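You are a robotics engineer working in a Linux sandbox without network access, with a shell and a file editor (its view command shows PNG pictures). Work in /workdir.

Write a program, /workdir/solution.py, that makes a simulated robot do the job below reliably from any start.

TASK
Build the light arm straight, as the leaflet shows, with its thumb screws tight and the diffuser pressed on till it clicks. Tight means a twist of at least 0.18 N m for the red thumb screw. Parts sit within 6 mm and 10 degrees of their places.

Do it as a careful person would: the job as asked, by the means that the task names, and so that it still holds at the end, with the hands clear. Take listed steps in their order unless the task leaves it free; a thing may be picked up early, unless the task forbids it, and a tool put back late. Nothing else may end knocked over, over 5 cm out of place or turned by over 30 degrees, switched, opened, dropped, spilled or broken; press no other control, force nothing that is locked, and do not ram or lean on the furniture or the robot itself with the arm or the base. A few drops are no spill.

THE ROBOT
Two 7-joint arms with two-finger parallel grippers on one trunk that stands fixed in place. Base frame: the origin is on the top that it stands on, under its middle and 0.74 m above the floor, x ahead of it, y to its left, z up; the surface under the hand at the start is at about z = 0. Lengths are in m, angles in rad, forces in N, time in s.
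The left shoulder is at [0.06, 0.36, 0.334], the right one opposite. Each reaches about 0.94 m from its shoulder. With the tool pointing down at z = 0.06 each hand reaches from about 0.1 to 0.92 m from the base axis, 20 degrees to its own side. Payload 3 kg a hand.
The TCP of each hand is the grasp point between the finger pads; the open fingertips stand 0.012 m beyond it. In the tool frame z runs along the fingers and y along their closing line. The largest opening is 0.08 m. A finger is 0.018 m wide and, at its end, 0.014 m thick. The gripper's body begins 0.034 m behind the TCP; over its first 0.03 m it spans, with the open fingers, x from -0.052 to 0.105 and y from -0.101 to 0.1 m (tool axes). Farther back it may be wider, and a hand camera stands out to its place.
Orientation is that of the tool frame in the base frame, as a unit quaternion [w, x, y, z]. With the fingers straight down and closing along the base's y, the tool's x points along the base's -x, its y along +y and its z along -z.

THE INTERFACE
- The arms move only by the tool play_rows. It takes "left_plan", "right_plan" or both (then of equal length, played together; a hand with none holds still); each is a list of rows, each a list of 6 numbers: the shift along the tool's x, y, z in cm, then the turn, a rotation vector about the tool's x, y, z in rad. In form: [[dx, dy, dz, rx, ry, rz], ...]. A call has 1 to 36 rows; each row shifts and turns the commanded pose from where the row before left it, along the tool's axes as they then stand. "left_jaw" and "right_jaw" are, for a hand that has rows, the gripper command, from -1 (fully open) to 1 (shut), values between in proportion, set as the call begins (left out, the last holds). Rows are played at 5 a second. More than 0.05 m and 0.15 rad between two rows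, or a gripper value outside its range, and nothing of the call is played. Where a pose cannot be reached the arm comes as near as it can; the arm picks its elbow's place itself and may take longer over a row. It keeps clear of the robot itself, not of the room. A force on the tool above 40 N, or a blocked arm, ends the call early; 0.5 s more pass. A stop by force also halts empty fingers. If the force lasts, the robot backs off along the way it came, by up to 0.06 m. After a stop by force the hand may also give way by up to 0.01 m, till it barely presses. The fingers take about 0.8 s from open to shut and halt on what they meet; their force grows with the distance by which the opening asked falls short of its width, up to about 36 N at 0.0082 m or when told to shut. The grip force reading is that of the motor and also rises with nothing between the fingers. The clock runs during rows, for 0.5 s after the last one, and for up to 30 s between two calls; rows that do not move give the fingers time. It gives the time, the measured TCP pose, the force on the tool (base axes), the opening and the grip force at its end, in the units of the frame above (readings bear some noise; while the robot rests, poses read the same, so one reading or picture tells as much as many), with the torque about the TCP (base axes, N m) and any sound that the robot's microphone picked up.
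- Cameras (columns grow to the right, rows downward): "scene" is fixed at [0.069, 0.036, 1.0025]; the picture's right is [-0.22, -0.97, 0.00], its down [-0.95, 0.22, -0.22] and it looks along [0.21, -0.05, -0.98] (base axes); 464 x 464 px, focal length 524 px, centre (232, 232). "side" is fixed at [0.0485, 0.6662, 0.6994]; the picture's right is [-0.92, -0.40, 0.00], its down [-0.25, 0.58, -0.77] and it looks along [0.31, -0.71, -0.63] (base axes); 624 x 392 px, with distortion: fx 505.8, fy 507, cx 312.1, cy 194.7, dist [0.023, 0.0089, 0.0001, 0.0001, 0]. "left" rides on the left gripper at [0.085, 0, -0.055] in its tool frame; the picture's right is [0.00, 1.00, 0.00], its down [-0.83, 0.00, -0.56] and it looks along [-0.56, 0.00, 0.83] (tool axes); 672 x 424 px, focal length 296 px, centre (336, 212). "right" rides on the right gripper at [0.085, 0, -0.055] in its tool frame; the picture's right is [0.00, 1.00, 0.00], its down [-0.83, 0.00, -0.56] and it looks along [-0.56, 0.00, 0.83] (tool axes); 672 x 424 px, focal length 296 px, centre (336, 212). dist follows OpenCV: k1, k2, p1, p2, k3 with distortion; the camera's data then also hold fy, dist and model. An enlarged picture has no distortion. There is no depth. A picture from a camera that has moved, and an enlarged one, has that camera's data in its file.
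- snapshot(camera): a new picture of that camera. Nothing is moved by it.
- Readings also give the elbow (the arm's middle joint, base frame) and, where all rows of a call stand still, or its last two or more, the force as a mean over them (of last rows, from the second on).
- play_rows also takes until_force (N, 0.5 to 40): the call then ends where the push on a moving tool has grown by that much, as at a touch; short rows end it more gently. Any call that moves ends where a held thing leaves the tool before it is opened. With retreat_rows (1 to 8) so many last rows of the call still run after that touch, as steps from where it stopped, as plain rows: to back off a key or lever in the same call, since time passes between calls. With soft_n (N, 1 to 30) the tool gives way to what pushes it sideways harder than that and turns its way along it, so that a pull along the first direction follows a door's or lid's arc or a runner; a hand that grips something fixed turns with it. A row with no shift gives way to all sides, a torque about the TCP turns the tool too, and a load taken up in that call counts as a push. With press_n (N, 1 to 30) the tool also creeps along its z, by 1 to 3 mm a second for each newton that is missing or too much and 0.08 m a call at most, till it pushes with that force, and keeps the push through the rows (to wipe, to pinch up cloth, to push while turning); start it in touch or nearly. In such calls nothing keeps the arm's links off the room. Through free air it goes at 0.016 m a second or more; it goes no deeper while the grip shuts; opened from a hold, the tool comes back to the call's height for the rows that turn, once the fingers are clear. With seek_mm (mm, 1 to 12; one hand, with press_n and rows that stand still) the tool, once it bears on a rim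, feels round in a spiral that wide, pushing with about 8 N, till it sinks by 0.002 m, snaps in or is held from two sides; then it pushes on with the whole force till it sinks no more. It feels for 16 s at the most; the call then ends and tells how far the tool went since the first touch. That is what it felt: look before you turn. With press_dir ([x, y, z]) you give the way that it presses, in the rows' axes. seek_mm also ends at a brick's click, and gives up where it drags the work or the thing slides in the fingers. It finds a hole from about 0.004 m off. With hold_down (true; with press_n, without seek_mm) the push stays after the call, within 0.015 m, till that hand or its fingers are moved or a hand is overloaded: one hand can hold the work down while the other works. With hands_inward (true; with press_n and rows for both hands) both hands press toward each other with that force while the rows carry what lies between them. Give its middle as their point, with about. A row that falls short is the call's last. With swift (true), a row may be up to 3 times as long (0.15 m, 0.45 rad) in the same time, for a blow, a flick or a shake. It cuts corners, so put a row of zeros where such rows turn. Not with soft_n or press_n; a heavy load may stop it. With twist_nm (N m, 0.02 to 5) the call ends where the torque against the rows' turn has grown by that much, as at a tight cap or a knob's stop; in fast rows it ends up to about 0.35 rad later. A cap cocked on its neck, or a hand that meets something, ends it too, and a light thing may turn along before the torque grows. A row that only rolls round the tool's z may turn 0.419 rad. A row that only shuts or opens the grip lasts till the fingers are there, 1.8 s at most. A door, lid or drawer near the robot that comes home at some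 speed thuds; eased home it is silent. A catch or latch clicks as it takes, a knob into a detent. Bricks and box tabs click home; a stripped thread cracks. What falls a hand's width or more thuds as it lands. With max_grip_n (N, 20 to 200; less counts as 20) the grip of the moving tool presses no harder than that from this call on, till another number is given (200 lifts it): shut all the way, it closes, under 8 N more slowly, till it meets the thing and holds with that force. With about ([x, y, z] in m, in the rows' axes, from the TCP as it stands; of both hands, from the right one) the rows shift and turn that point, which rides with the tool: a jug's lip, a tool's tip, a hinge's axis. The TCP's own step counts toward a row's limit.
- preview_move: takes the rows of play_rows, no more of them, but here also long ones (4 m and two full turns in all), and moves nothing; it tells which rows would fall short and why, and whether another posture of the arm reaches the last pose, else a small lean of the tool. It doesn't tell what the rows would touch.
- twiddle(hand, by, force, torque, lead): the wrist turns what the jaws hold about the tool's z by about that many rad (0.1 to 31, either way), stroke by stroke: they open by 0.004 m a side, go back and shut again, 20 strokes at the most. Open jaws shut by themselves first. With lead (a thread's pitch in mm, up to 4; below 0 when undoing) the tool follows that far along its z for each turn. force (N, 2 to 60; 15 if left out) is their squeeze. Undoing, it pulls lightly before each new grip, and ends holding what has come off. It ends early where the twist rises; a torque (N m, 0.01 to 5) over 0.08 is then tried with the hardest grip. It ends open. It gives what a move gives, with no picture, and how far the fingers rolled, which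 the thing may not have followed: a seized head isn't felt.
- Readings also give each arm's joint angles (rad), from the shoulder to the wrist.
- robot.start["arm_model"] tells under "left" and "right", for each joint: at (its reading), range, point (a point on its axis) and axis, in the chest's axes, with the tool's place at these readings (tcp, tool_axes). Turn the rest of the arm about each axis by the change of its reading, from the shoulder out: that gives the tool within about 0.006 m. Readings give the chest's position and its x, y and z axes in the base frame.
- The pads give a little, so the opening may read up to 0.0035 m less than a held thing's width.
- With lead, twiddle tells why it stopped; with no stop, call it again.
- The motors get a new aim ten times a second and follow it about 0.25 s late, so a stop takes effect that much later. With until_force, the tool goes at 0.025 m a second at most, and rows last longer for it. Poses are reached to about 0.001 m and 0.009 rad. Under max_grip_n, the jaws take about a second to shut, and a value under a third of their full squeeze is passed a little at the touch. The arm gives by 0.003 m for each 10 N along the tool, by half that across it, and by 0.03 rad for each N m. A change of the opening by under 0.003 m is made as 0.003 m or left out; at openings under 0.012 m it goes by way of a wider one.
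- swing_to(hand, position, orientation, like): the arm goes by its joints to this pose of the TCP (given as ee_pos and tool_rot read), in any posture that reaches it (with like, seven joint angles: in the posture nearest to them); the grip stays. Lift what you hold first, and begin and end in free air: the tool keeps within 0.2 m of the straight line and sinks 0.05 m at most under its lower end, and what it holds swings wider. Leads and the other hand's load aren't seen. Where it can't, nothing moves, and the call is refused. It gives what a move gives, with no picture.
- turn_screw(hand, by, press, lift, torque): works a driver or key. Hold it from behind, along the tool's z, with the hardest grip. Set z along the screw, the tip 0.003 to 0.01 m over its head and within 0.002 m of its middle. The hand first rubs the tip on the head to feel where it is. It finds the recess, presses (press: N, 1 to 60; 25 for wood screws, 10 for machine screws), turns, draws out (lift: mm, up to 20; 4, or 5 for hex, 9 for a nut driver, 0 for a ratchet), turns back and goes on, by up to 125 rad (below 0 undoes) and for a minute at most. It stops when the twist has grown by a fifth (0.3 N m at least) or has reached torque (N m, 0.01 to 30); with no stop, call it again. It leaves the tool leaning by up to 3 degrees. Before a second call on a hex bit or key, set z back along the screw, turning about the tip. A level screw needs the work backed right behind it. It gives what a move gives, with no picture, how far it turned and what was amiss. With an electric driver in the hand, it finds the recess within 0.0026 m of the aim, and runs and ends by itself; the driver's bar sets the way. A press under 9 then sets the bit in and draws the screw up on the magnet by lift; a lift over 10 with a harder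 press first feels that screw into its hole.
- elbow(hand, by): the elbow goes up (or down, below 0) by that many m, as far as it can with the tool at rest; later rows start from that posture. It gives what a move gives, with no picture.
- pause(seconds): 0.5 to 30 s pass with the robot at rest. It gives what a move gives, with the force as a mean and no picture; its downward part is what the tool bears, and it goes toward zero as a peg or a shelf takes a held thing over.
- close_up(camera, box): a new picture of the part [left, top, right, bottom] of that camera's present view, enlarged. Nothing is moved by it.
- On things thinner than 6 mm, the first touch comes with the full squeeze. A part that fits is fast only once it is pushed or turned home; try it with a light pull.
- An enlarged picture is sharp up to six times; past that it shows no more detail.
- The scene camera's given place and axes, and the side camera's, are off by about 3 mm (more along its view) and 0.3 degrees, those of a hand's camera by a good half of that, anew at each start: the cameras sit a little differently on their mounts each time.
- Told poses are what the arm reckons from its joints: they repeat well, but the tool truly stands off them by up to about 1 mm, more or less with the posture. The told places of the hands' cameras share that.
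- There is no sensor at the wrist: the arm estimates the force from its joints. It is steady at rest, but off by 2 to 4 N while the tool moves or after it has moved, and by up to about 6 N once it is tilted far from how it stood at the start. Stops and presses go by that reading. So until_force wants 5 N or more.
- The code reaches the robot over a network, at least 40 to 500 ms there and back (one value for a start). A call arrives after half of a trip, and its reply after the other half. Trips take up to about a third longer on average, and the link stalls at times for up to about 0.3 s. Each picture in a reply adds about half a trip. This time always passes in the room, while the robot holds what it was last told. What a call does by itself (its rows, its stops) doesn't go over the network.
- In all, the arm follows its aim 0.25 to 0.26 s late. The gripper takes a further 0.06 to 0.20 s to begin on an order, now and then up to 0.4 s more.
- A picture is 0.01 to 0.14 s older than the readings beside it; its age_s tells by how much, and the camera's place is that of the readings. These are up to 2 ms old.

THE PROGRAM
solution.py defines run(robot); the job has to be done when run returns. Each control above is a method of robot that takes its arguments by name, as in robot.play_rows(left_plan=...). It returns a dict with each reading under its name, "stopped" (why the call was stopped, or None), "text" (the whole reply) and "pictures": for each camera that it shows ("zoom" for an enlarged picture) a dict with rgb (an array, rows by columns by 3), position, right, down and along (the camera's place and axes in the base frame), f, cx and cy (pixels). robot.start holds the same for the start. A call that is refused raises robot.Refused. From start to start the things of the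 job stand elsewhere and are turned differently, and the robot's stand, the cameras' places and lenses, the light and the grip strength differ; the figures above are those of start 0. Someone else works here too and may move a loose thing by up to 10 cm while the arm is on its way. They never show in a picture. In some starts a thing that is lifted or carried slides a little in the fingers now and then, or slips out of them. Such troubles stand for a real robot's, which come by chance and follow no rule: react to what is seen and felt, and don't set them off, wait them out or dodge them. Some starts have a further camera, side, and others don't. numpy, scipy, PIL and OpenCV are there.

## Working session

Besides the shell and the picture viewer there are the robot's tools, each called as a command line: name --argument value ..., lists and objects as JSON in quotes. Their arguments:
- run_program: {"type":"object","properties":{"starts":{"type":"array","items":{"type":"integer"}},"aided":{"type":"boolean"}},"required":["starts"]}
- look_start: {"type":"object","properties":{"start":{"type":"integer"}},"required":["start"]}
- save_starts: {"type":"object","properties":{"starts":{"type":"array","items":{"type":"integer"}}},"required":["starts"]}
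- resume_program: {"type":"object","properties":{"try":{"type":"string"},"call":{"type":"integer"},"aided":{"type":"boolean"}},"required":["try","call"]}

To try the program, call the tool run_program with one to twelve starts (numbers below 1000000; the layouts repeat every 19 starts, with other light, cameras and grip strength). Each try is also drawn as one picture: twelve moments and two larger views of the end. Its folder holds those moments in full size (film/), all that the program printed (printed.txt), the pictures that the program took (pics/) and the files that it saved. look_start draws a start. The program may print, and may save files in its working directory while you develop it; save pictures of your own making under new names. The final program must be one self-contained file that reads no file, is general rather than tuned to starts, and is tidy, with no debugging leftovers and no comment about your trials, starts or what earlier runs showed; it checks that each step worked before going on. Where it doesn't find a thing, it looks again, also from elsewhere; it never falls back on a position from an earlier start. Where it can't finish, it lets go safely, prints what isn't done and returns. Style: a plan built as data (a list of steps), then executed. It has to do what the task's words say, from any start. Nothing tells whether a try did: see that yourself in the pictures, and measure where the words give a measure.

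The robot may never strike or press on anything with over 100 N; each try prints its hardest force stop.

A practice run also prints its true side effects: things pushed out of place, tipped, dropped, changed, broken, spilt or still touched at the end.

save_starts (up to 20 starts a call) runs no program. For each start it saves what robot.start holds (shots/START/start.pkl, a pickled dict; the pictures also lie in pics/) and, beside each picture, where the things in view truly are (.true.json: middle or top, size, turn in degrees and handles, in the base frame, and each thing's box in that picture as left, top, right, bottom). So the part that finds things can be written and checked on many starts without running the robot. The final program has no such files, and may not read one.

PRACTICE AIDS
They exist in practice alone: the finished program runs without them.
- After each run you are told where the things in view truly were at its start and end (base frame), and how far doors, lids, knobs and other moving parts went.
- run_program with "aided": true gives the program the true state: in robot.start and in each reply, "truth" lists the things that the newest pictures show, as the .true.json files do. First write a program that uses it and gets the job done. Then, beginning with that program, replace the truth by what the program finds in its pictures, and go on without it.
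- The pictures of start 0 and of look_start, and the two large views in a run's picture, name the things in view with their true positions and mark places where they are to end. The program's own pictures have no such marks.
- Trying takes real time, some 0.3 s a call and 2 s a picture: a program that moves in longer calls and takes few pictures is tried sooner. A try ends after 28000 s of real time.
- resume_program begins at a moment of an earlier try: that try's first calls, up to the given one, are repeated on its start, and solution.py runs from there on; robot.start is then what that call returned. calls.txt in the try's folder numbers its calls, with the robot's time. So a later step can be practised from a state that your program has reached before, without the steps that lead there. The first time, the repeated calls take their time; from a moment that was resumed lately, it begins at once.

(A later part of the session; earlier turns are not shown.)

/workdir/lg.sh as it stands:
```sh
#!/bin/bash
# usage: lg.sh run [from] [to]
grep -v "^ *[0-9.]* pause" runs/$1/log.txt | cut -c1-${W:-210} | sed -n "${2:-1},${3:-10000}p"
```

```bash
cd /workdir; W=330 ./lg.sh 023_start57 | grep -v "head pan" | awk '/Done: tighten the third/{f=1} f' | cut -c1-200 | grep -v "play_rows\|swing_to" | head -70; grep -n "diffuser" runs/023_start57/log.txt | head -12 | cut -c1-200
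```

```text
===== Done: tighten the third thumb screw
SURVEY
  view 99 scene f 628
     identify white diffuser 0.89 [ 301.15 -203.98    7.92] yaw -4.15 up [-0.001  0.003  1.   ]
  view 100 scene f 833
SURVEYED diffuser [ 301. -204.   16.] [0.2s cpu]
INSPECT white diffuser [ 301.15 -203.98    7.92] yaw -4.15 up [-0.001  0.003  1.   ]
  view 101 left f 1138
     identify white diffuser 0.63 [ 301.27 -196.35   19.19] yaw -2.61 up [-0.001  0.001 -1.   ]
INSPECTED [0.5s cpu]
PICKING white diffuser goal: left tool [ 301.3 -196.4   21.8] z [-0. -0. -1.] y [ 0.45 -0.89 -0.  ] lean 0 open 62 cost 0.65 | grasp [ 0.  -0.  -2.6] z [-0.  0.  1.] w 48.0 [12.2s cpu]
  view 102 left f 1244
REFIT True white diffuser share 0.97 (1) [ 300.33 -196.94   17.8 ] yaw -4.14 up [-0.008  0.004 -1.   ] moved [-1.   -0.61 -1.39] 1.6deg [0.1s cpu]
  view 103 left f 694
HELD True white diffuser share 0.78 (1) [ 299.88 -194.91  112.24] yaw -4.00 up [-0.046  0.028 -0.999] moved [-0.2   1.92 -0.55] 2.5deg hold [ 1.05 -1.82  3.16] axis [-0.044  0.002  0.999] [0.1s cpu]
ASIDE left tool [269.9  -2.2  27.4] z [ 0.04  0.02 -1.  ] y [ 0.51 -0.86 -0.  ] lean 3 open 61 cost 0.39 | grasp [-0.1  2.2 -3.1] z [ 0.04 -0.02  1.  ] w 46.9 [0.6s cpu]
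  view 104 left f 675
HELD True white diffuser share 0.79 (1) [269.95  -0.56 111.87] yaw -0.17 up [ 0.003  0.005 -1.   ] moved [ 0.18 -0.14  0.18] 0.2deg hold [ 1.13 -1.63  2.98] axis [-0.043  0.004  0.999] [0.1s cpu]
INSPECT white diffuser [269.05  -0.26  24.67] yaw -0.17 up [ 0.003  0.005 -1.   ]
  view 105 left f 1125
     identify white diffuser 0.60 [267.14  -0.91  25.85] yaw -0.48 up [ 0.001 -0.    -1.   ]
INSPECTED [0.5s cpu]
PICKING white diffuser goal: right tool [267.1  -0.9  28.5] z [ 0.  0. -1.] y [-0.5  -0.87 -0.  ] lean 0 open 62 cost 0.46 | grasp [-0.  -0.  -2.6] z [0. 0. 1.] w 48.0 [32.9s cpu]
  view 106 right f 1207
REFIT True white diffuser share 0.44 (6) [268.64  -3.29  26.4 ] yaw 0.79 up [ 0.036  0.022 -0.999] moved [ 1.79 -2.55  0.56] 2.7deg [0.2s cpu]
  view 107 right f 694
HELD True white diffuser share 0.82 (18) [269.03  -4.57 105.28] yaw 0.60 up [-0.035 -0.021 -0.999] moved [ 0.05 -0.57 -6.53] 4.8deg hold [0.73 0.47 9.16] axis [-0.083 -0.002  0.997] [0.4s cpu]
ASIDE right tool [271.6  -0.1  33.4] z [-0.08 -0.02 -1.  ] y [-0.25  0.97  0.  ] lean 5 open 60 cost 0.35 | grasp [-1.  -1.2 -9.1] z [0.07 0.04 1.  ] w 46.5 [0.5s cpu]
         >> heard: thud
         >> stopped (right hand): the held thing left the tool; the commanded pose is now the measured one
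         stopped: stopped (right hand): the held thing left the tool; the commanded pose is now the measured one
===== Trying to set the diffuser on the lamp: the right arm was stopped: stopped (right hand): the held thing left the tool; the commanded pose is now the measured one
SURVEY
===== Trying to set the diffuser on the lamp: the white diffuser slipped out of the right hand
SURVEY
  view 108 scene f 628
     identify white diffuser 0.77 [272.06  -9.19   8.12] yaw -1.01 up [-0.001  0.003  1.   ]
  view 109 scene f 833
SURVEYED diffuser [272.  -9.  16.] [0.2s cpu]
INSPECT white diffuser [272.06  -9.19   8.12] yaw -1.01 up [-0.001  0.003  1.   ]
  view 110 right f 1143
     identify white diffuser 0.93 [271.3   -3.3    7.97] yaw 0.42 up [ 0.    -0.001  1.   ]
INSPECTED [0.5s cpu]
PICKING white diffuser goal: right tool [271.3  -3.3  21.8] z [ 0. -0. -1.] y [-0.1 -1.   0. ] lean 0 open 62 cost 1.15 | grasp [ 0.   0.  13.8] z [ 0.  0. -1.] w 48.0 [1.2s cpu]
  view 111 right f 1244
REFIT True white diffuser share 0.87 (6) [271.72  -4.27   8.15] yaw 0.42 up [-0.009  0.     1.   ] moved [ 0.5  -0.97  0.18] 0.5deg [0.2s cpu]
  view 112 right f 672
HELD True white diffuser share 0.96 (1) [271.73  -5.3  101.84] yaw 0.44 up [-0.002 -0.003  1.   ] moved [-0.01 -1.1   1.04] 0.5deg hold [ 0.14  1.15 12.75] axis [-0.006 -0.007 -1.   ] [0.1s cpu]
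FETCHED right tool [366.2 -78.3  35.4] z [ 0.01 -0.   -1.  ] y [-0.82  0.58 -0.01] lean 0 open 61 cost 0.74 | grasp [ 0.   1.1 12.8] z [-0.01  0.01 -1.  ] w 47.3 [2.2s cpu]
  view 113 right f 760
REFIT True video lamp share 0.85 (1) [365.55 -77.3    8.04] yaw -88.68 up [ 0.001 -0.001  1.   ] moved [0.18 0.54 0.02] 0.5deg [0.1s cpu]
  view 114 right f 672
HELD True white diffuser share 0.90 (1) [366.2  -77.91 101.84] yaw -119.15 up [-0.001  0.006  1.   ] moved [ 1.55 -0.34  0.01] 0.3deg hold [-0.5  -0.35 12.76] axis [-0.003 -0.003 -1.   ] [0.1s cpu]
         >> stopped in row 4 (right hand): the force on the tool changed by as much as was asked; the commanded pose now lies on the row's line, as far along as the tool got
         stopped: stopped in row 4 (right hand): the force on the tool changed by as much as was asked; the commanded pose now lies on the row's line, as far along as the tool got
===== Done: set the diffuser on the lamp
  view 115 left f 1164
REFIT True white diffuser share 0.96 (1) [364.45 -77.06  22.9 ] yaw -119.19 up [0.004 0.01  1.   ] moved [-1.66  0.31 -0.94] 0.4deg [0.1s cpu]
         >> heard: snap
         >> stopped in row 7 (left hand): the force on the tool changed by as much as was asked; the commanded pose now lies on the row's line, as far along as the tool got
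         stopped: stopped in row 7 (left hand): the force on the tool changed by as much as was asked; the commanded pose now lies on the row's line, as far along as the tool got
  view 116 left f 1158
REFIT True white diffuser share 0.95 (1) [364.57 -76.75  21.64] yaw -119.23 up [0.003 0.01  1.   ] moved [ 0.12  0.3  -1.26] 0.1deg [0.1s cpu]
===== Done: press the diffuser on till it clicks
32:     identify white diffuser 0.39 [624.18 208.33  16.47] yaw 8.73 up [ 0.002 -0.001 -1.   ]
33:     identify white diffuser 0.89 [ 301.27 -204.28    7.92] yaw -4.29 up [-0.001  0.003  1.   ]
36:SURVEYED thumb [420.  89.  21.]; thumb [ 272. -149.   17.]; thumb [514. -63.   8.]; blue [272. 223.  17.]; gold [282.  -7.  17.]; lamp [237. 128.  19.]; diffuser [ 301. -204.   16.] [3.1s cpu]
118:     identify white diffuser 0.89 [ 301.29 -204.24    7.91] yaw -3.44 up [-0.001  0.003  1.   ]
121:SURVEYED thumb [419.  89.  20.]; thumb [ 272. -149.   17.]; thumb [510. -35.  14.]; gold [282.  -7.  17.]; lamp [237. 128.  19.]; diffuser [ 301. -204.   16.] [1.9s cpu]
230:     identify white diffuser 0.89 [ 301.23 -204.05    7.92] yaw 7.06 up [-0.001  0.003  1.   ]
233:SURVEYED thumb [ 273. -148.   17.]; thumb [514. -62.   9.]; gold [282.  -7.  17.]; lamp [237. 128.  19.]; diffuser [ 301. -204.   16.] [1.4s cpu]
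313:     identify white diffuser 0.89 [ 301.28 -204.06    7.91] yaw -2.80 up [-0.001  0.003  1.   ]
316:SURVEYED thumb [ 272. -148.   17.]; thumb [510. -36.  13.]; lamp [237. 128.  19.]; diffuser [ 301. -204.   16.] [1.0s cpu]
433:     identify white diffuser 0.89 [ 301.25 -203.5     7.91] yaw 1.02 up [-0.001  0.003  1.   ]
436:SURVEYED thumb [510. -35.  13.]; lamp [237. 129.  19.]; diffuser [ 301. -204.   16.] [0.7s cpu]
509:     identify white diffuser 0.89 [ 301.19 -203.54    7.91] yaw 2.60 up [-0.001  0.003  1.   ]
```

```bash
cd /workdir; C=2 S=0.9 python3 sv.py 023_start57 101 102 105 110; cat t6.py t7.py
```

```text
import sys; exec(open('/workdir/dev.py').read())
run=sys.argv[1]; ims=[]
for n in map(int,sys.argv[2:]):
    r=Rec(run,n); w=r.world; v=r.view
    f=pickle.load(open(f'/workdir/runs/{run}/f{n:03d}.pkl','rb')); K=KINDS[f['kind']]
    c=v.on_level(np.array(v.shape[::-1])/2,0.018)
    thing=min([t for t in w.loose if t.kind is K],key=lambda t:np.linalg.norm(t.middle-c))
    hiders=w.solids([thing])+r.arms.solids(r.name)
    maps=w.maps(v,hiders)
    print(n,'prior',desc(thing.T))
    t0=time.time()
    sc,T=w.identify(v,maps,K,v.project(thing.middle),hiders,*([thing.T] if os.environ.get('P') else []))
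    print('  ',sc,desc(T),time.time()-t0, 'plaus',w.plausibility(K,T), match(v,maps,K,T,0)[:2])
    ims.append(show(v,[(K,T)],hiders,text='%d %.2f'%(n,sc)))
    m=np.max([maps[c] for c in K.layers if c],axis=0)
    ims.append(np.repeat(((m+1)*127).astype(np.uint8)[...,None],3,2))
tile(ims,4,'sv',0.55)
# re-run all recorded refits
import sys,re; exec(open('/workdir/dev.py').read())
for run in sys.argv[1:]:
    L=open(f'/workdir/runs/{run}/log.txt').read().split('\n'); n=0; ch=[]
    for l in L:
        m=re.match(r'  view (\d+)',l)
        if m: n=int(m[1])
        if not l.startswith('REFIT'): continue
        r=Rec(run,n); f=pickle.load(open(f'/workdir/runs/{run}/f{n:03d}.pkl','rb')); K=KINDS[f['kind']]
        if 'guess' not in f: continue
        own=min([t for t in r.world.things() if t.kind.name==K.name],key=lambda t:gap(t.T,f['guess'])[0])
        e=Eyes(None,r.arms,r.world); e.view=lambda *a,**k:r.view
        reach,_,tilt=f['terms'][:3]
        sh={}
        _b=best_fit
        def best_fit(*a,**k):
            x=_b(*a,**k); sh['s']=max(sh.get('s',0),x[1]); return x
        ok=e.refit(r.name,own,reach,tilt); best_fit=_b
        d=gap(own.T,f['T'])
        ch.append(sh['s']-f['share'])
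        if sh['s']<0.72 or d[0]>0.0006 or (d[1]>0.01 and K is not SCREW): print(run,n,K.name,ok,'%.2f -> %.2f'%(f['share'],sh['s']),'%.1fmm %.1fdeg'%(d[0]*1e3,np.degrees(d[1])),desc(own.T))
    print(run,'mean change',np.mean(ch),len(ch))
```

View /workdir/tmp/sv.png

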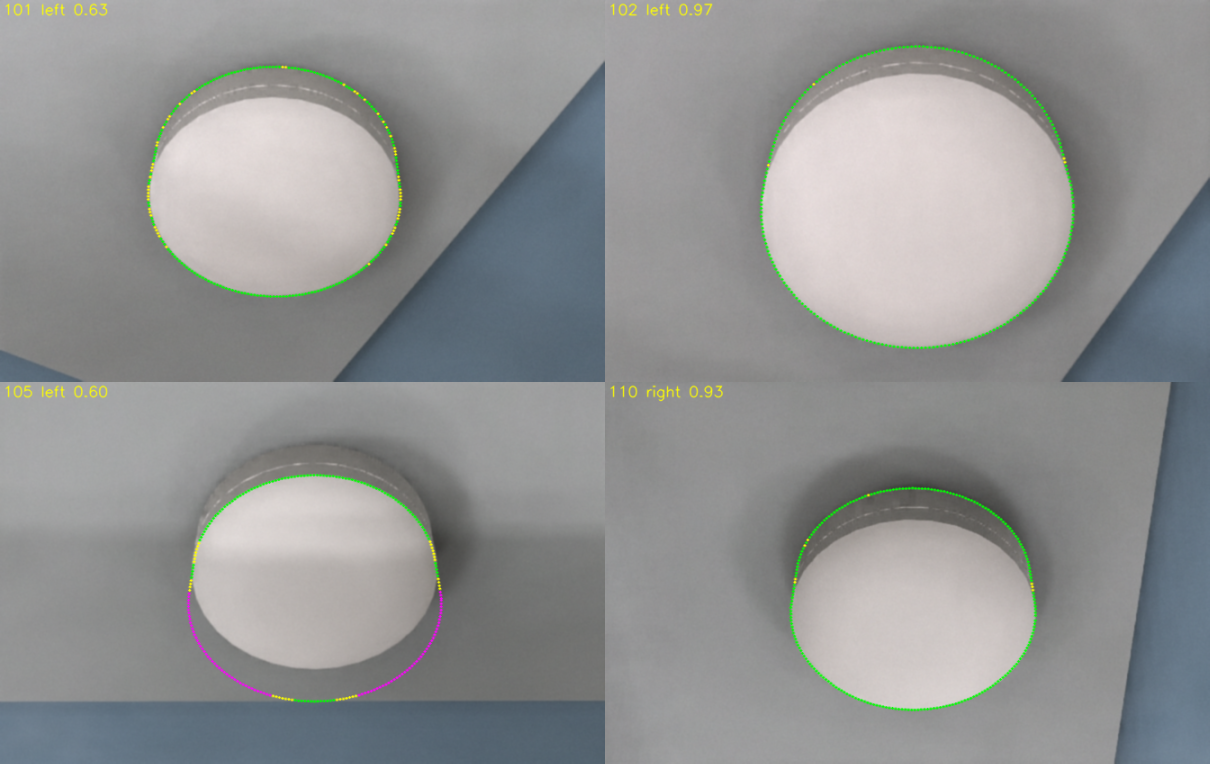

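```bash
cd /workdir && ls && wc -l src/*.py && cat src/world.py
```

```text
b2.py
bundle.py
dev.py
fake.py
fk.sh
lg.sh
mk.sh
mont.py
pics
runs
shots
solution.py
src
start0
sv.py
t1.py
t2.py
t3.py
t4.py
t5.py
t6.py
t7.py
tmp
   283 src/arms.py
    80 src/base.py
    87 src/debug.py
    16 src/e1.py
    28 src/e10.py
    18 src/e11.py
    16 src/e12.py
    33 src/e2.py
    18 src/e3.py
    38 src/e4.py
     9 src/e5.py
    41 src/e6.py
    27 src/e7.py
    49 src/e8.py
    23 src/e9.py
   232 src/eyes.py
   279 src/grasps.py
    19 src/head.py
   439 src/job.py
   143 src/kin.py
   257 src/shapes.py
    15 src/sw.py
   285 src/vision.py
   141 src/world.py
  2576 total


# ---------------------------------------------------------------- what is where
PARTS = {SCREW: 3, BLUE: 1, GOLD: 1, LAMP: 1, DIFFUSER: 1}
SURE = 0.6
MOUNTS = Kind("robot's mounts", {None: [lathe([(56, 0), (56, 70)], sides=12), block((-90, 78), (-30, 30), (0, 104))]
                                 + [block((-95, 140), (s * 265, s * 455), (0, 25)) for s in (1, -1)]})
HOLDER_SEATS = [pose([x * MM, 68 * MM, 50.5 * MM]) for x in (99.5, 143.5, 187.5)]


class World:
    def __init__(self):
        self.board = self.holder = self.leaflet = None
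        self.mounts = Thing(MOUNTS, np.eye(4))
        self.built, self.loose, self.wanted = [], [], dict(PARTS)

    def set_board(self, T):
        self.board, self.holder = Thing(BOARD, T), Thing(HOLDER, T)

    @property
    def room(self):
        """The far wall's x and the right wall's y."""
        return self.board.middle[:2] + [0.40, -0.62]

    def things(self, without=()):
        return [thing for thing in [self.holder] + self.built + self.loose if thing not in without]

    def missing(self, kind):
        return self.wanted[kind] - sum(thing.kind is kind for thing in self.loose)

    def forget(self, thing):
        self.loose = [other for other in self.loose if other is not thing]

    def mount(self, thing):
        self.loose.remove(thing)
        self.built.append(thing)
        self.wanted[thing.kind] -= 1

    def unmount(self):
        self.loose.append(self.built.pop())
        self.wanted[self.loose[-1].kind] += 1

    def weld(self):
        """From now on the last link and its tight screw count as one thing."""
        link, screw = self.built[-2:]
        knob = [Solid(apply(inv(link.T) @ screw.T, piece.corners)) for piece in SCREW.layers["red"]]
        kind = Kind(link.kind.name, {"red": knob, **link.kind.layers}, plug=link.kind.plug, fork=link.kind.fork)
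        self.built[-2:] = [Thing(kind, link.T)]

    def solids(self, without=()):
        return [pair for thing in self.things(without) + [self.leaflet, self.mounts] for pair in thing.solids]

    def inside_board(self, P):
        """How far within the board's edge these points are."""
        low, high = BOARD.corners.min(0), BOARD.corners.max(0)
        return -box_distance(apply(inv(self.board.T), P)[..., :2], low[:2], high[:2])

    def ground(self, P, margin=0.0):
        return np.where(self.inside_board(P) > -margin, BOARD_TOP, 0.0)

    def altitude(self, P):
        """How high a thing with these points floats above the ground. At the board's edge, either level will do."""
        return np.clip(0, *((P[:, 2] - self.ground(P, margin)).min() for margin in (2.5 * MM, -2.5 * MM)))

    def on_table(self, P):
        return (P[..., 0] > 0.02) & (P[..., 0] < self.room[0]) & (P[..., 1] > self.room[1]) & (P[..., 1] < 0.55)

    def maps(self, view, hiders):
        """The evidence for loose things in a view."""
        ground = view.on_level(np.stack(np.mgrid[:view.shape[0], :view.shape[1]][::-1], -1), BOARD_TOP)
        grow = int(np.clip(2 * MM / view.pixel(view.on_level(view.centre, 0)), 1, 12))
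        known = self.on_table(ground) & ~view.mask([pair for pair in hiders if pair[0] not in HOLDER.solids], grow)
        holder = view.mask(self.holder.solids, grow)
        maps = evidence(view, known & ~holder, self.inside_board(ground) > 0)
        maps["red"] += known * holder * np.clip(likeness("red", view.rgb) / 0.2, 0, 1)
        return maps

    def rested(self, view, kind, T, hiders):
        """Fits a thing once more, now with the knowledge that it lies on the ground."""
        up = max(kind.ups, key=lambda axis: axis @ T[2, :3])
        inside = self.inside_board(apply(T, kind.points))
        flat = kind is not SCREW and up @ T[2, :3] > 0.95 and not inside.min() < 2 * MM < inside.max() + 4 * MM
        middle = apply(T, kind.middle)
        prior = pose(middle, rot(np.cross(T[:3, :3] @ up, UP)) if flat else np.eye(3)) @ pose(-middle) @ T
        ray = middle - view.eye
        prior = moved(prior, -ray / ray[2] * self.altitude(apply(prior, kind.points)))
        tilt = 0.004 if flat else 0.1
        return fit(view, kind, prior, hiders, 2 * MM, (5 * MM, 5 * MM, 1 * MM), (tilt, tilt, 0.2))

    def propped(self, P):
        """Whether a thing with these points lies off the ground, on the holder or on what has been built."""
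        return any(thing.distance(P).min() < 2 * MM for thing in [self.holder] + self.built) and bool(self.altitude(P) > 4 * MM)

    def plausibility(self, kind, T):
        """Near 1 for a pose in which a thing rests on the ground or in the holder; the usual ways up come first."""
        P = apply(T, kind.points)
        if kind is SCREW and T[2, 2] > 0.9 and self.holder.distance(P).min() < -5 * MM:
            return 1 / (1 + ((T - self.holder.T @ HOLDER_SEATS[0])[2, 3] / (8 * MM)) ** 2)
        usual = 1.0 if (T[2, 2] > 0.8) != (kind is SCREW) else 0.92
        return usual * (0.85 if self.propped(P) else 1 / (1 + (self.altitude(P) / (8 * MM)) ** 2))

    def identify(self, view, maps, kind, uv, hiders, known=()):
        """The best pose for a thing of this kind near a pixel, and how well it agrees with the picture."""
        place = view.on_level(uv, BOARD_TOP + 10 * MM)
        place[2] = self.ground(place)
        guesses = []
        for up in kind.ups:
            round_ = kind in (SCREW, DIFFUSER) and abs(up[2]) > 0.9
            tried = [match(view, maps, kind, kind.lying(up, yaw, place), kind.radius)
                     for yaw in np.arange(1 if round_ else 24) * np.pi / 12]
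            best = int(np.argmax([total for total, _, _ in tried]))
            guesses += [tried[best]] + ([tried[best - 12]] if kind.fork else [])
        fits, most = [], max(total for total, _, _ in guesses)
        for T in [T for total, _, T in guesses if total > 0.6 * most] + list(known):
            T, share = best_fit(view, kind, [T], hiders, 5 * MM, (8 * MM, 8 * MM, 4 * MM), (0.2,) * 3)
            fits += [self.rested(view, kind, T, hiders)] + [(T, share)] * self.propped(apply(T, kind.points))
        for seat in HOLDER_SEATS if kind is SCREW else ():
            T = self.holder.T @ seat
            if np.linalg.norm(view.project(T[:3, 3]) - uv) * view.pixel(T[:3, 3]) < 0.025:
                fits.append(best_fit(view, kind, [T], hiders, 4 * MM, (2 * MM, 2 * MM, 1 * MM), (0.02, 0.02, 1)))
        sums = [match(view, maps, kind, T, 0) for T, _ in fits]
        most = max([1e-9] + [total for total, _, _ in sums])
        rated = [((share + total / most) / 2 * np.clip(filled / 0.4, 0, 1) * np.clip(share / 0.4, 0, 1)
                  * self.plausibility(kind, T), T) for (T, share), (total, filled, _) in zip(fits, sums)]
        return max(rated, key=lambda pair: pair[0], default=(0.0, None))

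    def search(self, view, hiders):
        """Adds those of the missing things that lie well within the view to the loose ones."""
        maps = self.maps(view, hiders)
        for kind in PARTS:
            passed = 0
            while self.missing(kind) and passed < 3 and len(candidates := spots(view, maps, kind, passed + 1)) > passed:
                score, T = self.identify(view, maps, kind, candidates[passed], hiders)
                if score < SURE or not view.shows(view.project(apply(T, kind.extremes)), 3).all():
                    passed += 1
                    continue
                self.loose.append(Thing(kind, T))
                hiders = hiders + self.loose[-1].solids
                covered = view.mask(self.loose[-1].solids, 2)
                for image in maps.values():
                    image[covered] = 0
```

```bash
cd /workdir && cat t6.py dev.py && cat src/eyes.py
```

```text
import sys; exec(open('/workdir/dev.py').read())
run=sys.argv[1]; ims=[]
for n in map(int,sys.argv[2:]):
    r=Rec(run,n); w=r.world; v=r.view
    f=pickle.load(open(f'/workdir/runs/{run}/f{n:03d}.pkl','rb')); K=KINDS[f['kind']]
    c=v.on_level(np.array(v.shape[::-1])/2,0.018)
    thing=min([t for t in w.loose if t.kind is K],key=lambda t:np.linalg.norm(t.middle-c))
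    hiders=w.solids([thing])+r.arms.solids(r.name)
    maps=w.maps(v,hiders)
    print(n,'prior',desc(thing.T))
    t0=time.time()
    sc,T=w.identify(v,maps,K,v.project(thing.middle),hiders,*([thing.T] if os.environ.get('P') else []))
    print('  ',sc,desc(T),time.time()-t0, 'plaus',w.plausibility(K,T), match(v,maps,K,T,0)[:2])
    ims.append(show(v,[(K,T)],hiders,text='%d %.2f'%(n,sc)))
    m=np.max([maps[c] for c in K.layers if c],axis=0)
    ims.append(np.repeat(((m+1)*127).astype(np.uint8)[...,None],3,2))
tile(ims,4,'sv',0.55)
import pickle,json,glob,os,sys,time
for f in ('head','kin','shapes','vision','world','arms','eyes','grasps','job'):
    if os.path.exists(f'/workdir/src/{f}.py'): exec(compile(open(f'/workdir/src/{f}.py').read(),f'/workdir/src/{f}.py','exec'))
np.set_printoptions(precision=4,suppress=True,linewidth=170)
def load(path):
    if path.endswith('.pkl'): return pickle.load(open(path,'rb'))
    p=json.load(open(path[:-4]+'.json')); p={k:(np.array(v) if isinstance(v,list) else v) for k,v in p.items()}
    p['rgb']=cv2.imread(path)[...,::-1].copy(); return p
def proj(pic,P):
    d=np.asarray(P,float)-pic['position']; z=d@pic['along']
    return np.stack([pic['cx']+pic['f']*(d@pic['right'])/z, pic['cy']+pic['f']*(d@pic['down'])/z],-1),z
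def tile(ims,cols,name,scale=1):
    if scale!=1: ims=[cv2.resize(i,None,fx=scale,fy=scale,interpolation=cv2.INTER_AREA) for i in ims]
    h=max(i.shape[0] for i in ims); w=max(i.shape[1] for i in ims)
    W=np.zeros((h*((len(ims)+cols-1)//cols),w*cols,3),np.uint8)
    for k,im in enumerate(ims): W[k//cols*h:k//cols*h+im.shape[0],k%cols*w:k%cols*w+im.shape[1]]=im
    cv2.imwrite(f'/workdir/tmp/{name}.png',W[...,::-1])
def wire(im,pic,solids,col=(0,255,0)):
    for s,T in solids:
        uv,z=proj(pic,apply(T,s.corners))
        if z.min()<0.005: continue
        cv2.polylines(im,[np.round((cv2.convexHull(uv.astype(np.float32))-0.5)*16).astype(np.int32)],True,col,1,cv2.LINE_AA,4)
    return im
def mkview(pic,grey=(140,145,140)): return View(pic,camera_pose(pic),grey)
def show(view,items,hiders=(),k=1,text=None):
    im=np.clip(view.rgb*145,0,255).astype(np.uint8)
    if k!=1: im=cv2.resize(im,None,fx=k,fy=k,interpolation=cv2.INTER_CUBIC)
    for kind,T in items:
        hd=in_the_way(view,kind,T,hiders); e=outline_errors(view,exposed(view,kind,T,hd),T,hd,3)
        if not e: continue
        P,n,off,st=e; uv=(view.project(P)+0.5)*k-0.5
        for p,o,s in zip(uv,off,st):
            c=(255,0,255) if s<0.15 else (0,255,0) if abs(o)<1.3 else (255,255,0)
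            cv2.circle(im,tuple(np.round(p*16).astype(int)),14,c,-1,cv2.LINE_AA,4)
    if text: cv2.putText(im,text,(3,16),0,0.55,(255,255,0),1,cv2.LINE_AA)
    return im
def desc(T):
    return '%s yaw %.2f up %s'%(np.round(T[:3,3]*1000,2),np.degrees(yaw_of(T)),np.round(np.degrees(np.arcsin(np.clip(T[2,:2],-1,1))),2))
KINDS={k.name:k for k in (BLUE,GOLD,LAMP,SCREW,DIFFUSER,GRIP)}
class Rec:
    def __init__(s,run,n):
        d=pickle.load(open(f'/workdir/runs/{run}/v{n:03d}.pkl','rb')); s.d=d
        pic=dict(d['picture']); pic['rgb']=cv2.imdecode(pic['rgb'],1); s.pic=pic
        s.view=View(pic,d['camera'],d['grey']); s.name=d['name']
        w=s.world=World()
        if d['board'] is not None: w.set_board(d['board'])
        if d['leaflet'] is not None: w.leaflet=Thing(LEAFLET,d['leaflet'])
        w.built=[Thing(KINDS[k],T) for k,T in d['built']]; w.loose=[Thing(KINDS[k],T) for k,T in d['loose']]
        for t,k in zip(w.built,d.get('knobs',())):
            if k: t.kind=Kind(t.kind.name,{'red':[Solid(c) for c in k],**t.kind.layers},plug=t.kind.plug,fork=t.kind.fork)
        class R: start=d['reading']
        s.arms=Arms(R,w); s.tool=s.arms.tool(s.name) if s.name!='scene' else None


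# ---------------------------------------------------------------- looking
FLAT = dict(shift=(0.02, 0.02, 0.1 * MM), tilt=(0.001, 0.001, 0.1))
TABLE_HALVES = [np.array([[x, side * y, 0] for x in (0.1, 0.58) for y in (-0.06, 0.42)]) for side in (1, -1)]
LOOKOUTS = [(hand, tool_down([x, side * y, 0.3], side * heading)) for x, y, heading in (
    (0.35, 0.12, 0), (0.3, 0.0, -1.6), (0.35, 0.36, 0), (0.3, 0.05, 3.1), (0.36, 0.3, 1.6))
    for hand, side in (("left", 1), ("right", -1))]


def slides(T, tool):
    """Poses that a thing may have slid to from T between the pads."""
    return [tool @ pose([x, 0, z]) @ turn(y=angle) @ inv(tool) @ T
            for x, z, angle in product((-6 * MM, 0, 6 * MM), (0, 5 * MM), (-0.3, 0, 0.3))]


class Eyes:
    """Finds and measures things with the cameras, allowing for how each one really sits on its mount."""

    def __init__(self, robot, arms, world):
        self.robot, self.arms, self.world = robot, arms, world
        self.lens, self.told, self.grey = {}, {}, {}
        self.error = {camera: np.eye(4) for camera in ("scene",) + HANDS}

    def carrier(self, camera):
        return np.eye(4) if camera == "scene" else self.arms.tool(camera)

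    def expected(self, camera, carrier):
        """The geometry of the camera's whole view with its hand at that pose."""
        return View(self.lens[camera], carrier @ self.error[camera] @ self.told[camera], self.grey[camera])

    def hiders(self, camera, *without):
        return self.world.solids(without) + self.arms.solids(camera)

    def view(self, camera, points=None, border=0.0):
        """A new picture, enlarged to show these points with a border round them."""
        self.arms.call("pause", seconds=0.5)
        if camera not in self.lens:
            picture = self.lens[camera] = self.robot.snapshot(camera=camera)["pictures"][camera]
            self.told[camera] = inv(self.carrier(camera)) @ camera_pose(picture)
            self.grey[camera] = np.full(3, np.median(picture["rgb"]))
        whole = self.expected(camera, self.carrier(camera))
        size = np.array(whole.shape[::-1])
        low, span = np.zeros(2), size
        if points is not None:
            uv = whole.project(points)
            extent = np.ptp(uv, axis=0) + 2 * border / abs(whole.pixel(points.mean(0)))
            span = size * np.clip((extent / size).max(), 1 / 6, 1)
            low = np.clip((uv.min(0) + uv.max(0) - span) / 2, 0, size - span)
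        box = np.round([*low, *(low + span)]).astype(int).tolist()
        picture = self.robot.close_up(camera=camera, box=box)["pictures"]["zoom"]
        told = self.told[camera]
        view = View(picture, camera_pose(picture) @ inv(told) @ self.error[camera] @ told, self.grey[camera])
        if self.world.leaflet:
            bare = view.mask(self.world.board.solids) & ~view.mask(self.hiders(camera), 5)
            if bare.mean() > 0.15:
                self.grey[camera] = np.median(picture["rgb"][bare], axis=0)
        return View(picture, view.camera, self.grey[camera])

    def calibrate(self, hand):
        """Learns from the pads of its open hand where a camera really sits."""
        self.arms.jaws(hand, 0.08)
        kind = pads(self.arms.opening(hand))
        for heading in (0, 0.8, -0.8):
            if not self.arms.go(hand, [tool_down(PARKED[hand][:3, 3] - [0.12, 0, 0.02], heading)]):
                continue
            view = self.view(hand, apply(self.arms.tool(hand), kind.corners), 8 * MM)
            T = self.arms.tool(hand)
            for reach in (7 * MM, 3 * MM):
                T, share = fit(view, kind, T, (), reach, (3 * MM,) * 3, (0.001,) * 3)
            if share > 0.5:
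                self.error[hand] = inv(T) @ self.arms.tool(hand) @ self.error[hand]
                return self.arms.park(hand)
        raise Trouble(f"the {hand} camera does not see its fingers")

    def find_board(self):
        """Finds the board, which carries the grip and the screw holder, and the leaflet behind it."""
        for camera in ("scene", "scene") + HANDS:
            if camera != "scene":
                self.arms.use(camera)
                self.arms.go(camera, [tool_down([0.32, 0, 0.42], 0)])
            view = self.view(camera, np.vstack(TABLE_HALVES) if camera == "scene" else None)
            hiders = self.arms.solids(camera)
            plate = find_plate(view, (0.24, 0.54), (0.2, 0.5), np.radians(np.arange(-6, 7, 2)))
            T = moved(plate @ turn(z=-np.pi / 2) @ pose(-BOARD.middle * [1, 1, 0]), BOARD_TOP * UP)
            self.grey[camera] = np.median(view.picture["rgb"][view.mask(Thing(BOARD, T).solids)], axis=0)
            view = View(view.picture, view.camera, self.grey[camera])
            T, share = fit(view, BOARD, T, hiders, 8 * MM, **FLAT)
            foot = find_plate(view, (0.06, 0.42), plate[0, 3] + np.array([0.15, 0.3]), np.radians(np.arange(-12, 13, 2)))
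            foot, foot_share = fit(view, LEAFLET, foot @ pose([-0.03, 0, 0]), hiders, 10 * MM, **FLAT)
            if share > 0.4 and foot_share > 0.15:
                self.world.set_board(T)
                self.world.built, self.world.leaflet = [Thing(GRIP, T)], Thing(LEAFLET, foot)
                return camera
        raise Trouble("the board and the leaflet are not to be seen")

    def measure_grip(self, camera):
        """Measures the grip from close by, and makes the camera that found the board agree."""
        world, grip = self.world, self.world.built[0]
        for hand, heading in (("left", 0), ("left", -1.5), ("right", 0), ("right", 1.5)):
            self.arms.use(hand)
            if not self.arms.go(hand, [tool_down(grip.middle * [1, 1, 0] + [-0.02, 0, HOVER], heading)]):
                continue
            view = self.view(hand, grip.points, 15 * MM)
            T = grip.T
            for reach in (12 * MM, 6 * MM, 2 * MM):
                T, share = fit(view, GRIP, T, self.hiders(hand, grip), reach, (0.02, 0.02, 0.5 * MM), (0.002, 0.002, 0.1))
            if share > 0.5:
                level = pose([*T[:2, 3], BOARD_TOP]) @ turn(z=yaw_of(T))
                change = level @ inv(grip.T)
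                if camera == "scene":
                    self.error[camera] = change @ self.error[camera]
                grip.T, world.leaflet.T = T, change @ world.leaflet.T
                return world.set_board(level)
        raise Trouble("the hand grip is not in its cradle")

    def survey(self):
        """Brings the loose things up to date, from above and, for any that are missing, with the hands' cameras."""
        world = self.world
        for hand in HANDS:
            self.arms.park(hand)
        held = [thing for thing in world.loose if thing in self.arms.held.values()]
        known, world.loose = [thing for thing in world.loose if thing not in held], list(held)
        for half in TABLE_HALVES:
            world.search(self.view("scene", half), self.hiders("scene"))
        for old in known[:]:
            for i, new in enumerate(world.loose):
                if new.kind is old.kind and new not in held and old.distance(new.points).max() < 7 * MM:
                    world.loose[i] = old if old.inspected else new
                    known.remove(old)
                    break
        for old in known:
            if world.missing(old.kind):
                world.loose.append(old)
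        for hand, tool in LOOKOUTS:
            if any(world.missing(kind) for kind in PARTS) and not self.arms.held[hand]:
                self.arms.use(hand)
                if self.arms.go(hand, [tool]):
                    world.search(self.view(hand), self.hiders(hand))

    def recognise(self, hand, thing):
        """Finds out anew how a loose thing lies, if the hand's camera sees it near where it was."""
        view = self.view(hand, thing.points, 15 * MM)
        hiders = self.hiders(hand, thing)
        maps = self.world.maps(view, hiders)
        score, T = self.world.identify(view, maps, thing.kind, view.project(thing.middle), hiders, [thing.T])
        if score >= SURE:
            thing.T, thing.inspected = T, True
        return score >= SURE

    def vantages(self, thing):
        """Hands and tool poses for a look at a thing, best first: unhidden, in an easy posture, from a telling side."""
        options, points = [], thing.points[::9]
        others = self.world.solids([thing])
        length = thing.T[:3, 2 if thing.kind is SCREW else 0] * (thing.kind is not DIFFUSER)
        slant = 0.8 if thing.kind is SCREW else 0
        for heading in np.arange(12) * np.pi / 6:
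            way = np.array([np.cos(heading), np.sin(heading), 0])
            for ahead, cost in ((0.04, 0), (0, 0.3), (0.08, 0.7), (-0.04, 1)):
                tool = tool_down(thing.middle * [1, 1, 0] - ahead * way + (HOVER + 0.005) * UP, heading)
                view = self.expected("left", tool)
                cost += 6 * hidden(view, points, in_the_way(view, thing.kind, thing.T, others), 2 * MM).mean()
                cost += 2 * (abs(way @ length) - slant) ** 2 + self.arms.whim()
                options += [(cost + found[1], hand, tool) for hand in HANDS
                            if not self.arms.held[hand] and (found := self.arms.postures(hand, [tool], alone=True))]
        return [option[1:] for option in sorted(options, key=lambda option: option[0])]

    def inspect(self, thing):
        """Measures a loose thing and its near neighbours from close by."""
        tried = []
        for hand, tool in self.vantages(thing):
            if len(tried) == 2:
                break
            if any(gap(tool, other)[1] < 0.8 for other in tried):
                continue
            self.arms.use(hand)
            if not self.arms.go(hand, [tool]):
                continue
            if self.recognise(hand, thing):
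                whole = self.expected(hand, tool)
                for other in self.world.loose:
                    if (not other.inspected and thing.distance(other.points).min() < 0.04
                            and whole.shows(whole.project(other.points)).all()):
                        self.recognise(hand, other)
                return
            tried.append(tool)
        self.world.forget(thing)
        raise Trouble(f"the {thing.kind.name} is no longer where it was")

    def refit(self, hand, thing, reach=3 * MM, tilt=(0.004, 0.004, 0.03)):
        """Measures a thing whose pose is nearly known. False if it is not there."""
        view = self.view(hand, thing.points, 2 * reach)
        terms = self.hiders(hand, thing), reach, (reach, reach, reach / 3), tilt
        jointed = thing in self.world.built
        T, share = best_fit(view, thing.kind, [thing.T], *terms, jointed=jointed)
        if share < 0.78:
            beside = [moved(thing.T, reach * np.array([np.cos(a), np.sin(a), 0])) for a in np.arange(6) * np.pi / 3]
            second = best_fit(view, thing.kind, beside, *terms, jointed=jointed)
            T, share = max((T, share + 0.05), second, key=lambda pair: pair[1])
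        if share > 0.45:
            thing.T = T
            self.arms.note_hold(thing)
        return share > 0.45

    def see_held(self, hand):
        """Measures how a thing sits in the hand. False if it can't be made out."""
        thing, tool = self.arms.held[hand], self.arms.tool(hand)
        view = self.view(hand, thing.points, 10 * MM)
        if abs(self.arms.opening(hand) - self.arms.gauge[hand]) > 3.5 * MM:
            return False
        spindle = thing.kind is SCREW and abs(thing.T[:3, 2] @ tool[:3, 1]) < 0.7
        axes = frame((0, 0, 0), thing.T[:3, 2], np.cross(tool[:3, 1], thing.T[:3, 2])) if spindle else tool
        terms = self.arms.solids(hand), 4 * MM, (4 * MM, MM, 4 * MM), (0.02, 0.2, 0.3 if spindle else 0.02), axes[:3, :3]
        T, share = best_fit(view, thing.kind, [thing.T], *terms)
        if share < 0.65:
            T, share = max((T, share + 0.1), best_fit(view, thing.kind, slides(thing.T, tool), *terms), key=lambda pair: pair[1])
        if share > 0.4:
            thing.T = T
            self.arms.note_hold(thing)
        return share > 0.4

    def see_offered(self, hand, thing):
        """Measures where the thing that the other hand holds is, as this hand reckons it. False if it isn't there."""
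        view = self.view(hand, thing.points, 8 * MM)
        terms = self.arms.solids(hand), 5 * MM, (2 * MM,) * 3, (0.02, 0.02, 0.3 if thing.kind is SCREW else 0.02)
        T, share = best_fit(view, thing.kind, [thing.T], *terms, thing.T[:3, :3])
        if share < 0.65:
            T, share = best_fit(view, thing.kind, slides(thing.T, self.arms.tool(OTHER[hand])), *terms, thing.T[:3, :3])
        if share > 0.4:
            thing.T = T
            self.arms.note_hold(thing)
        return share > 0.4
```

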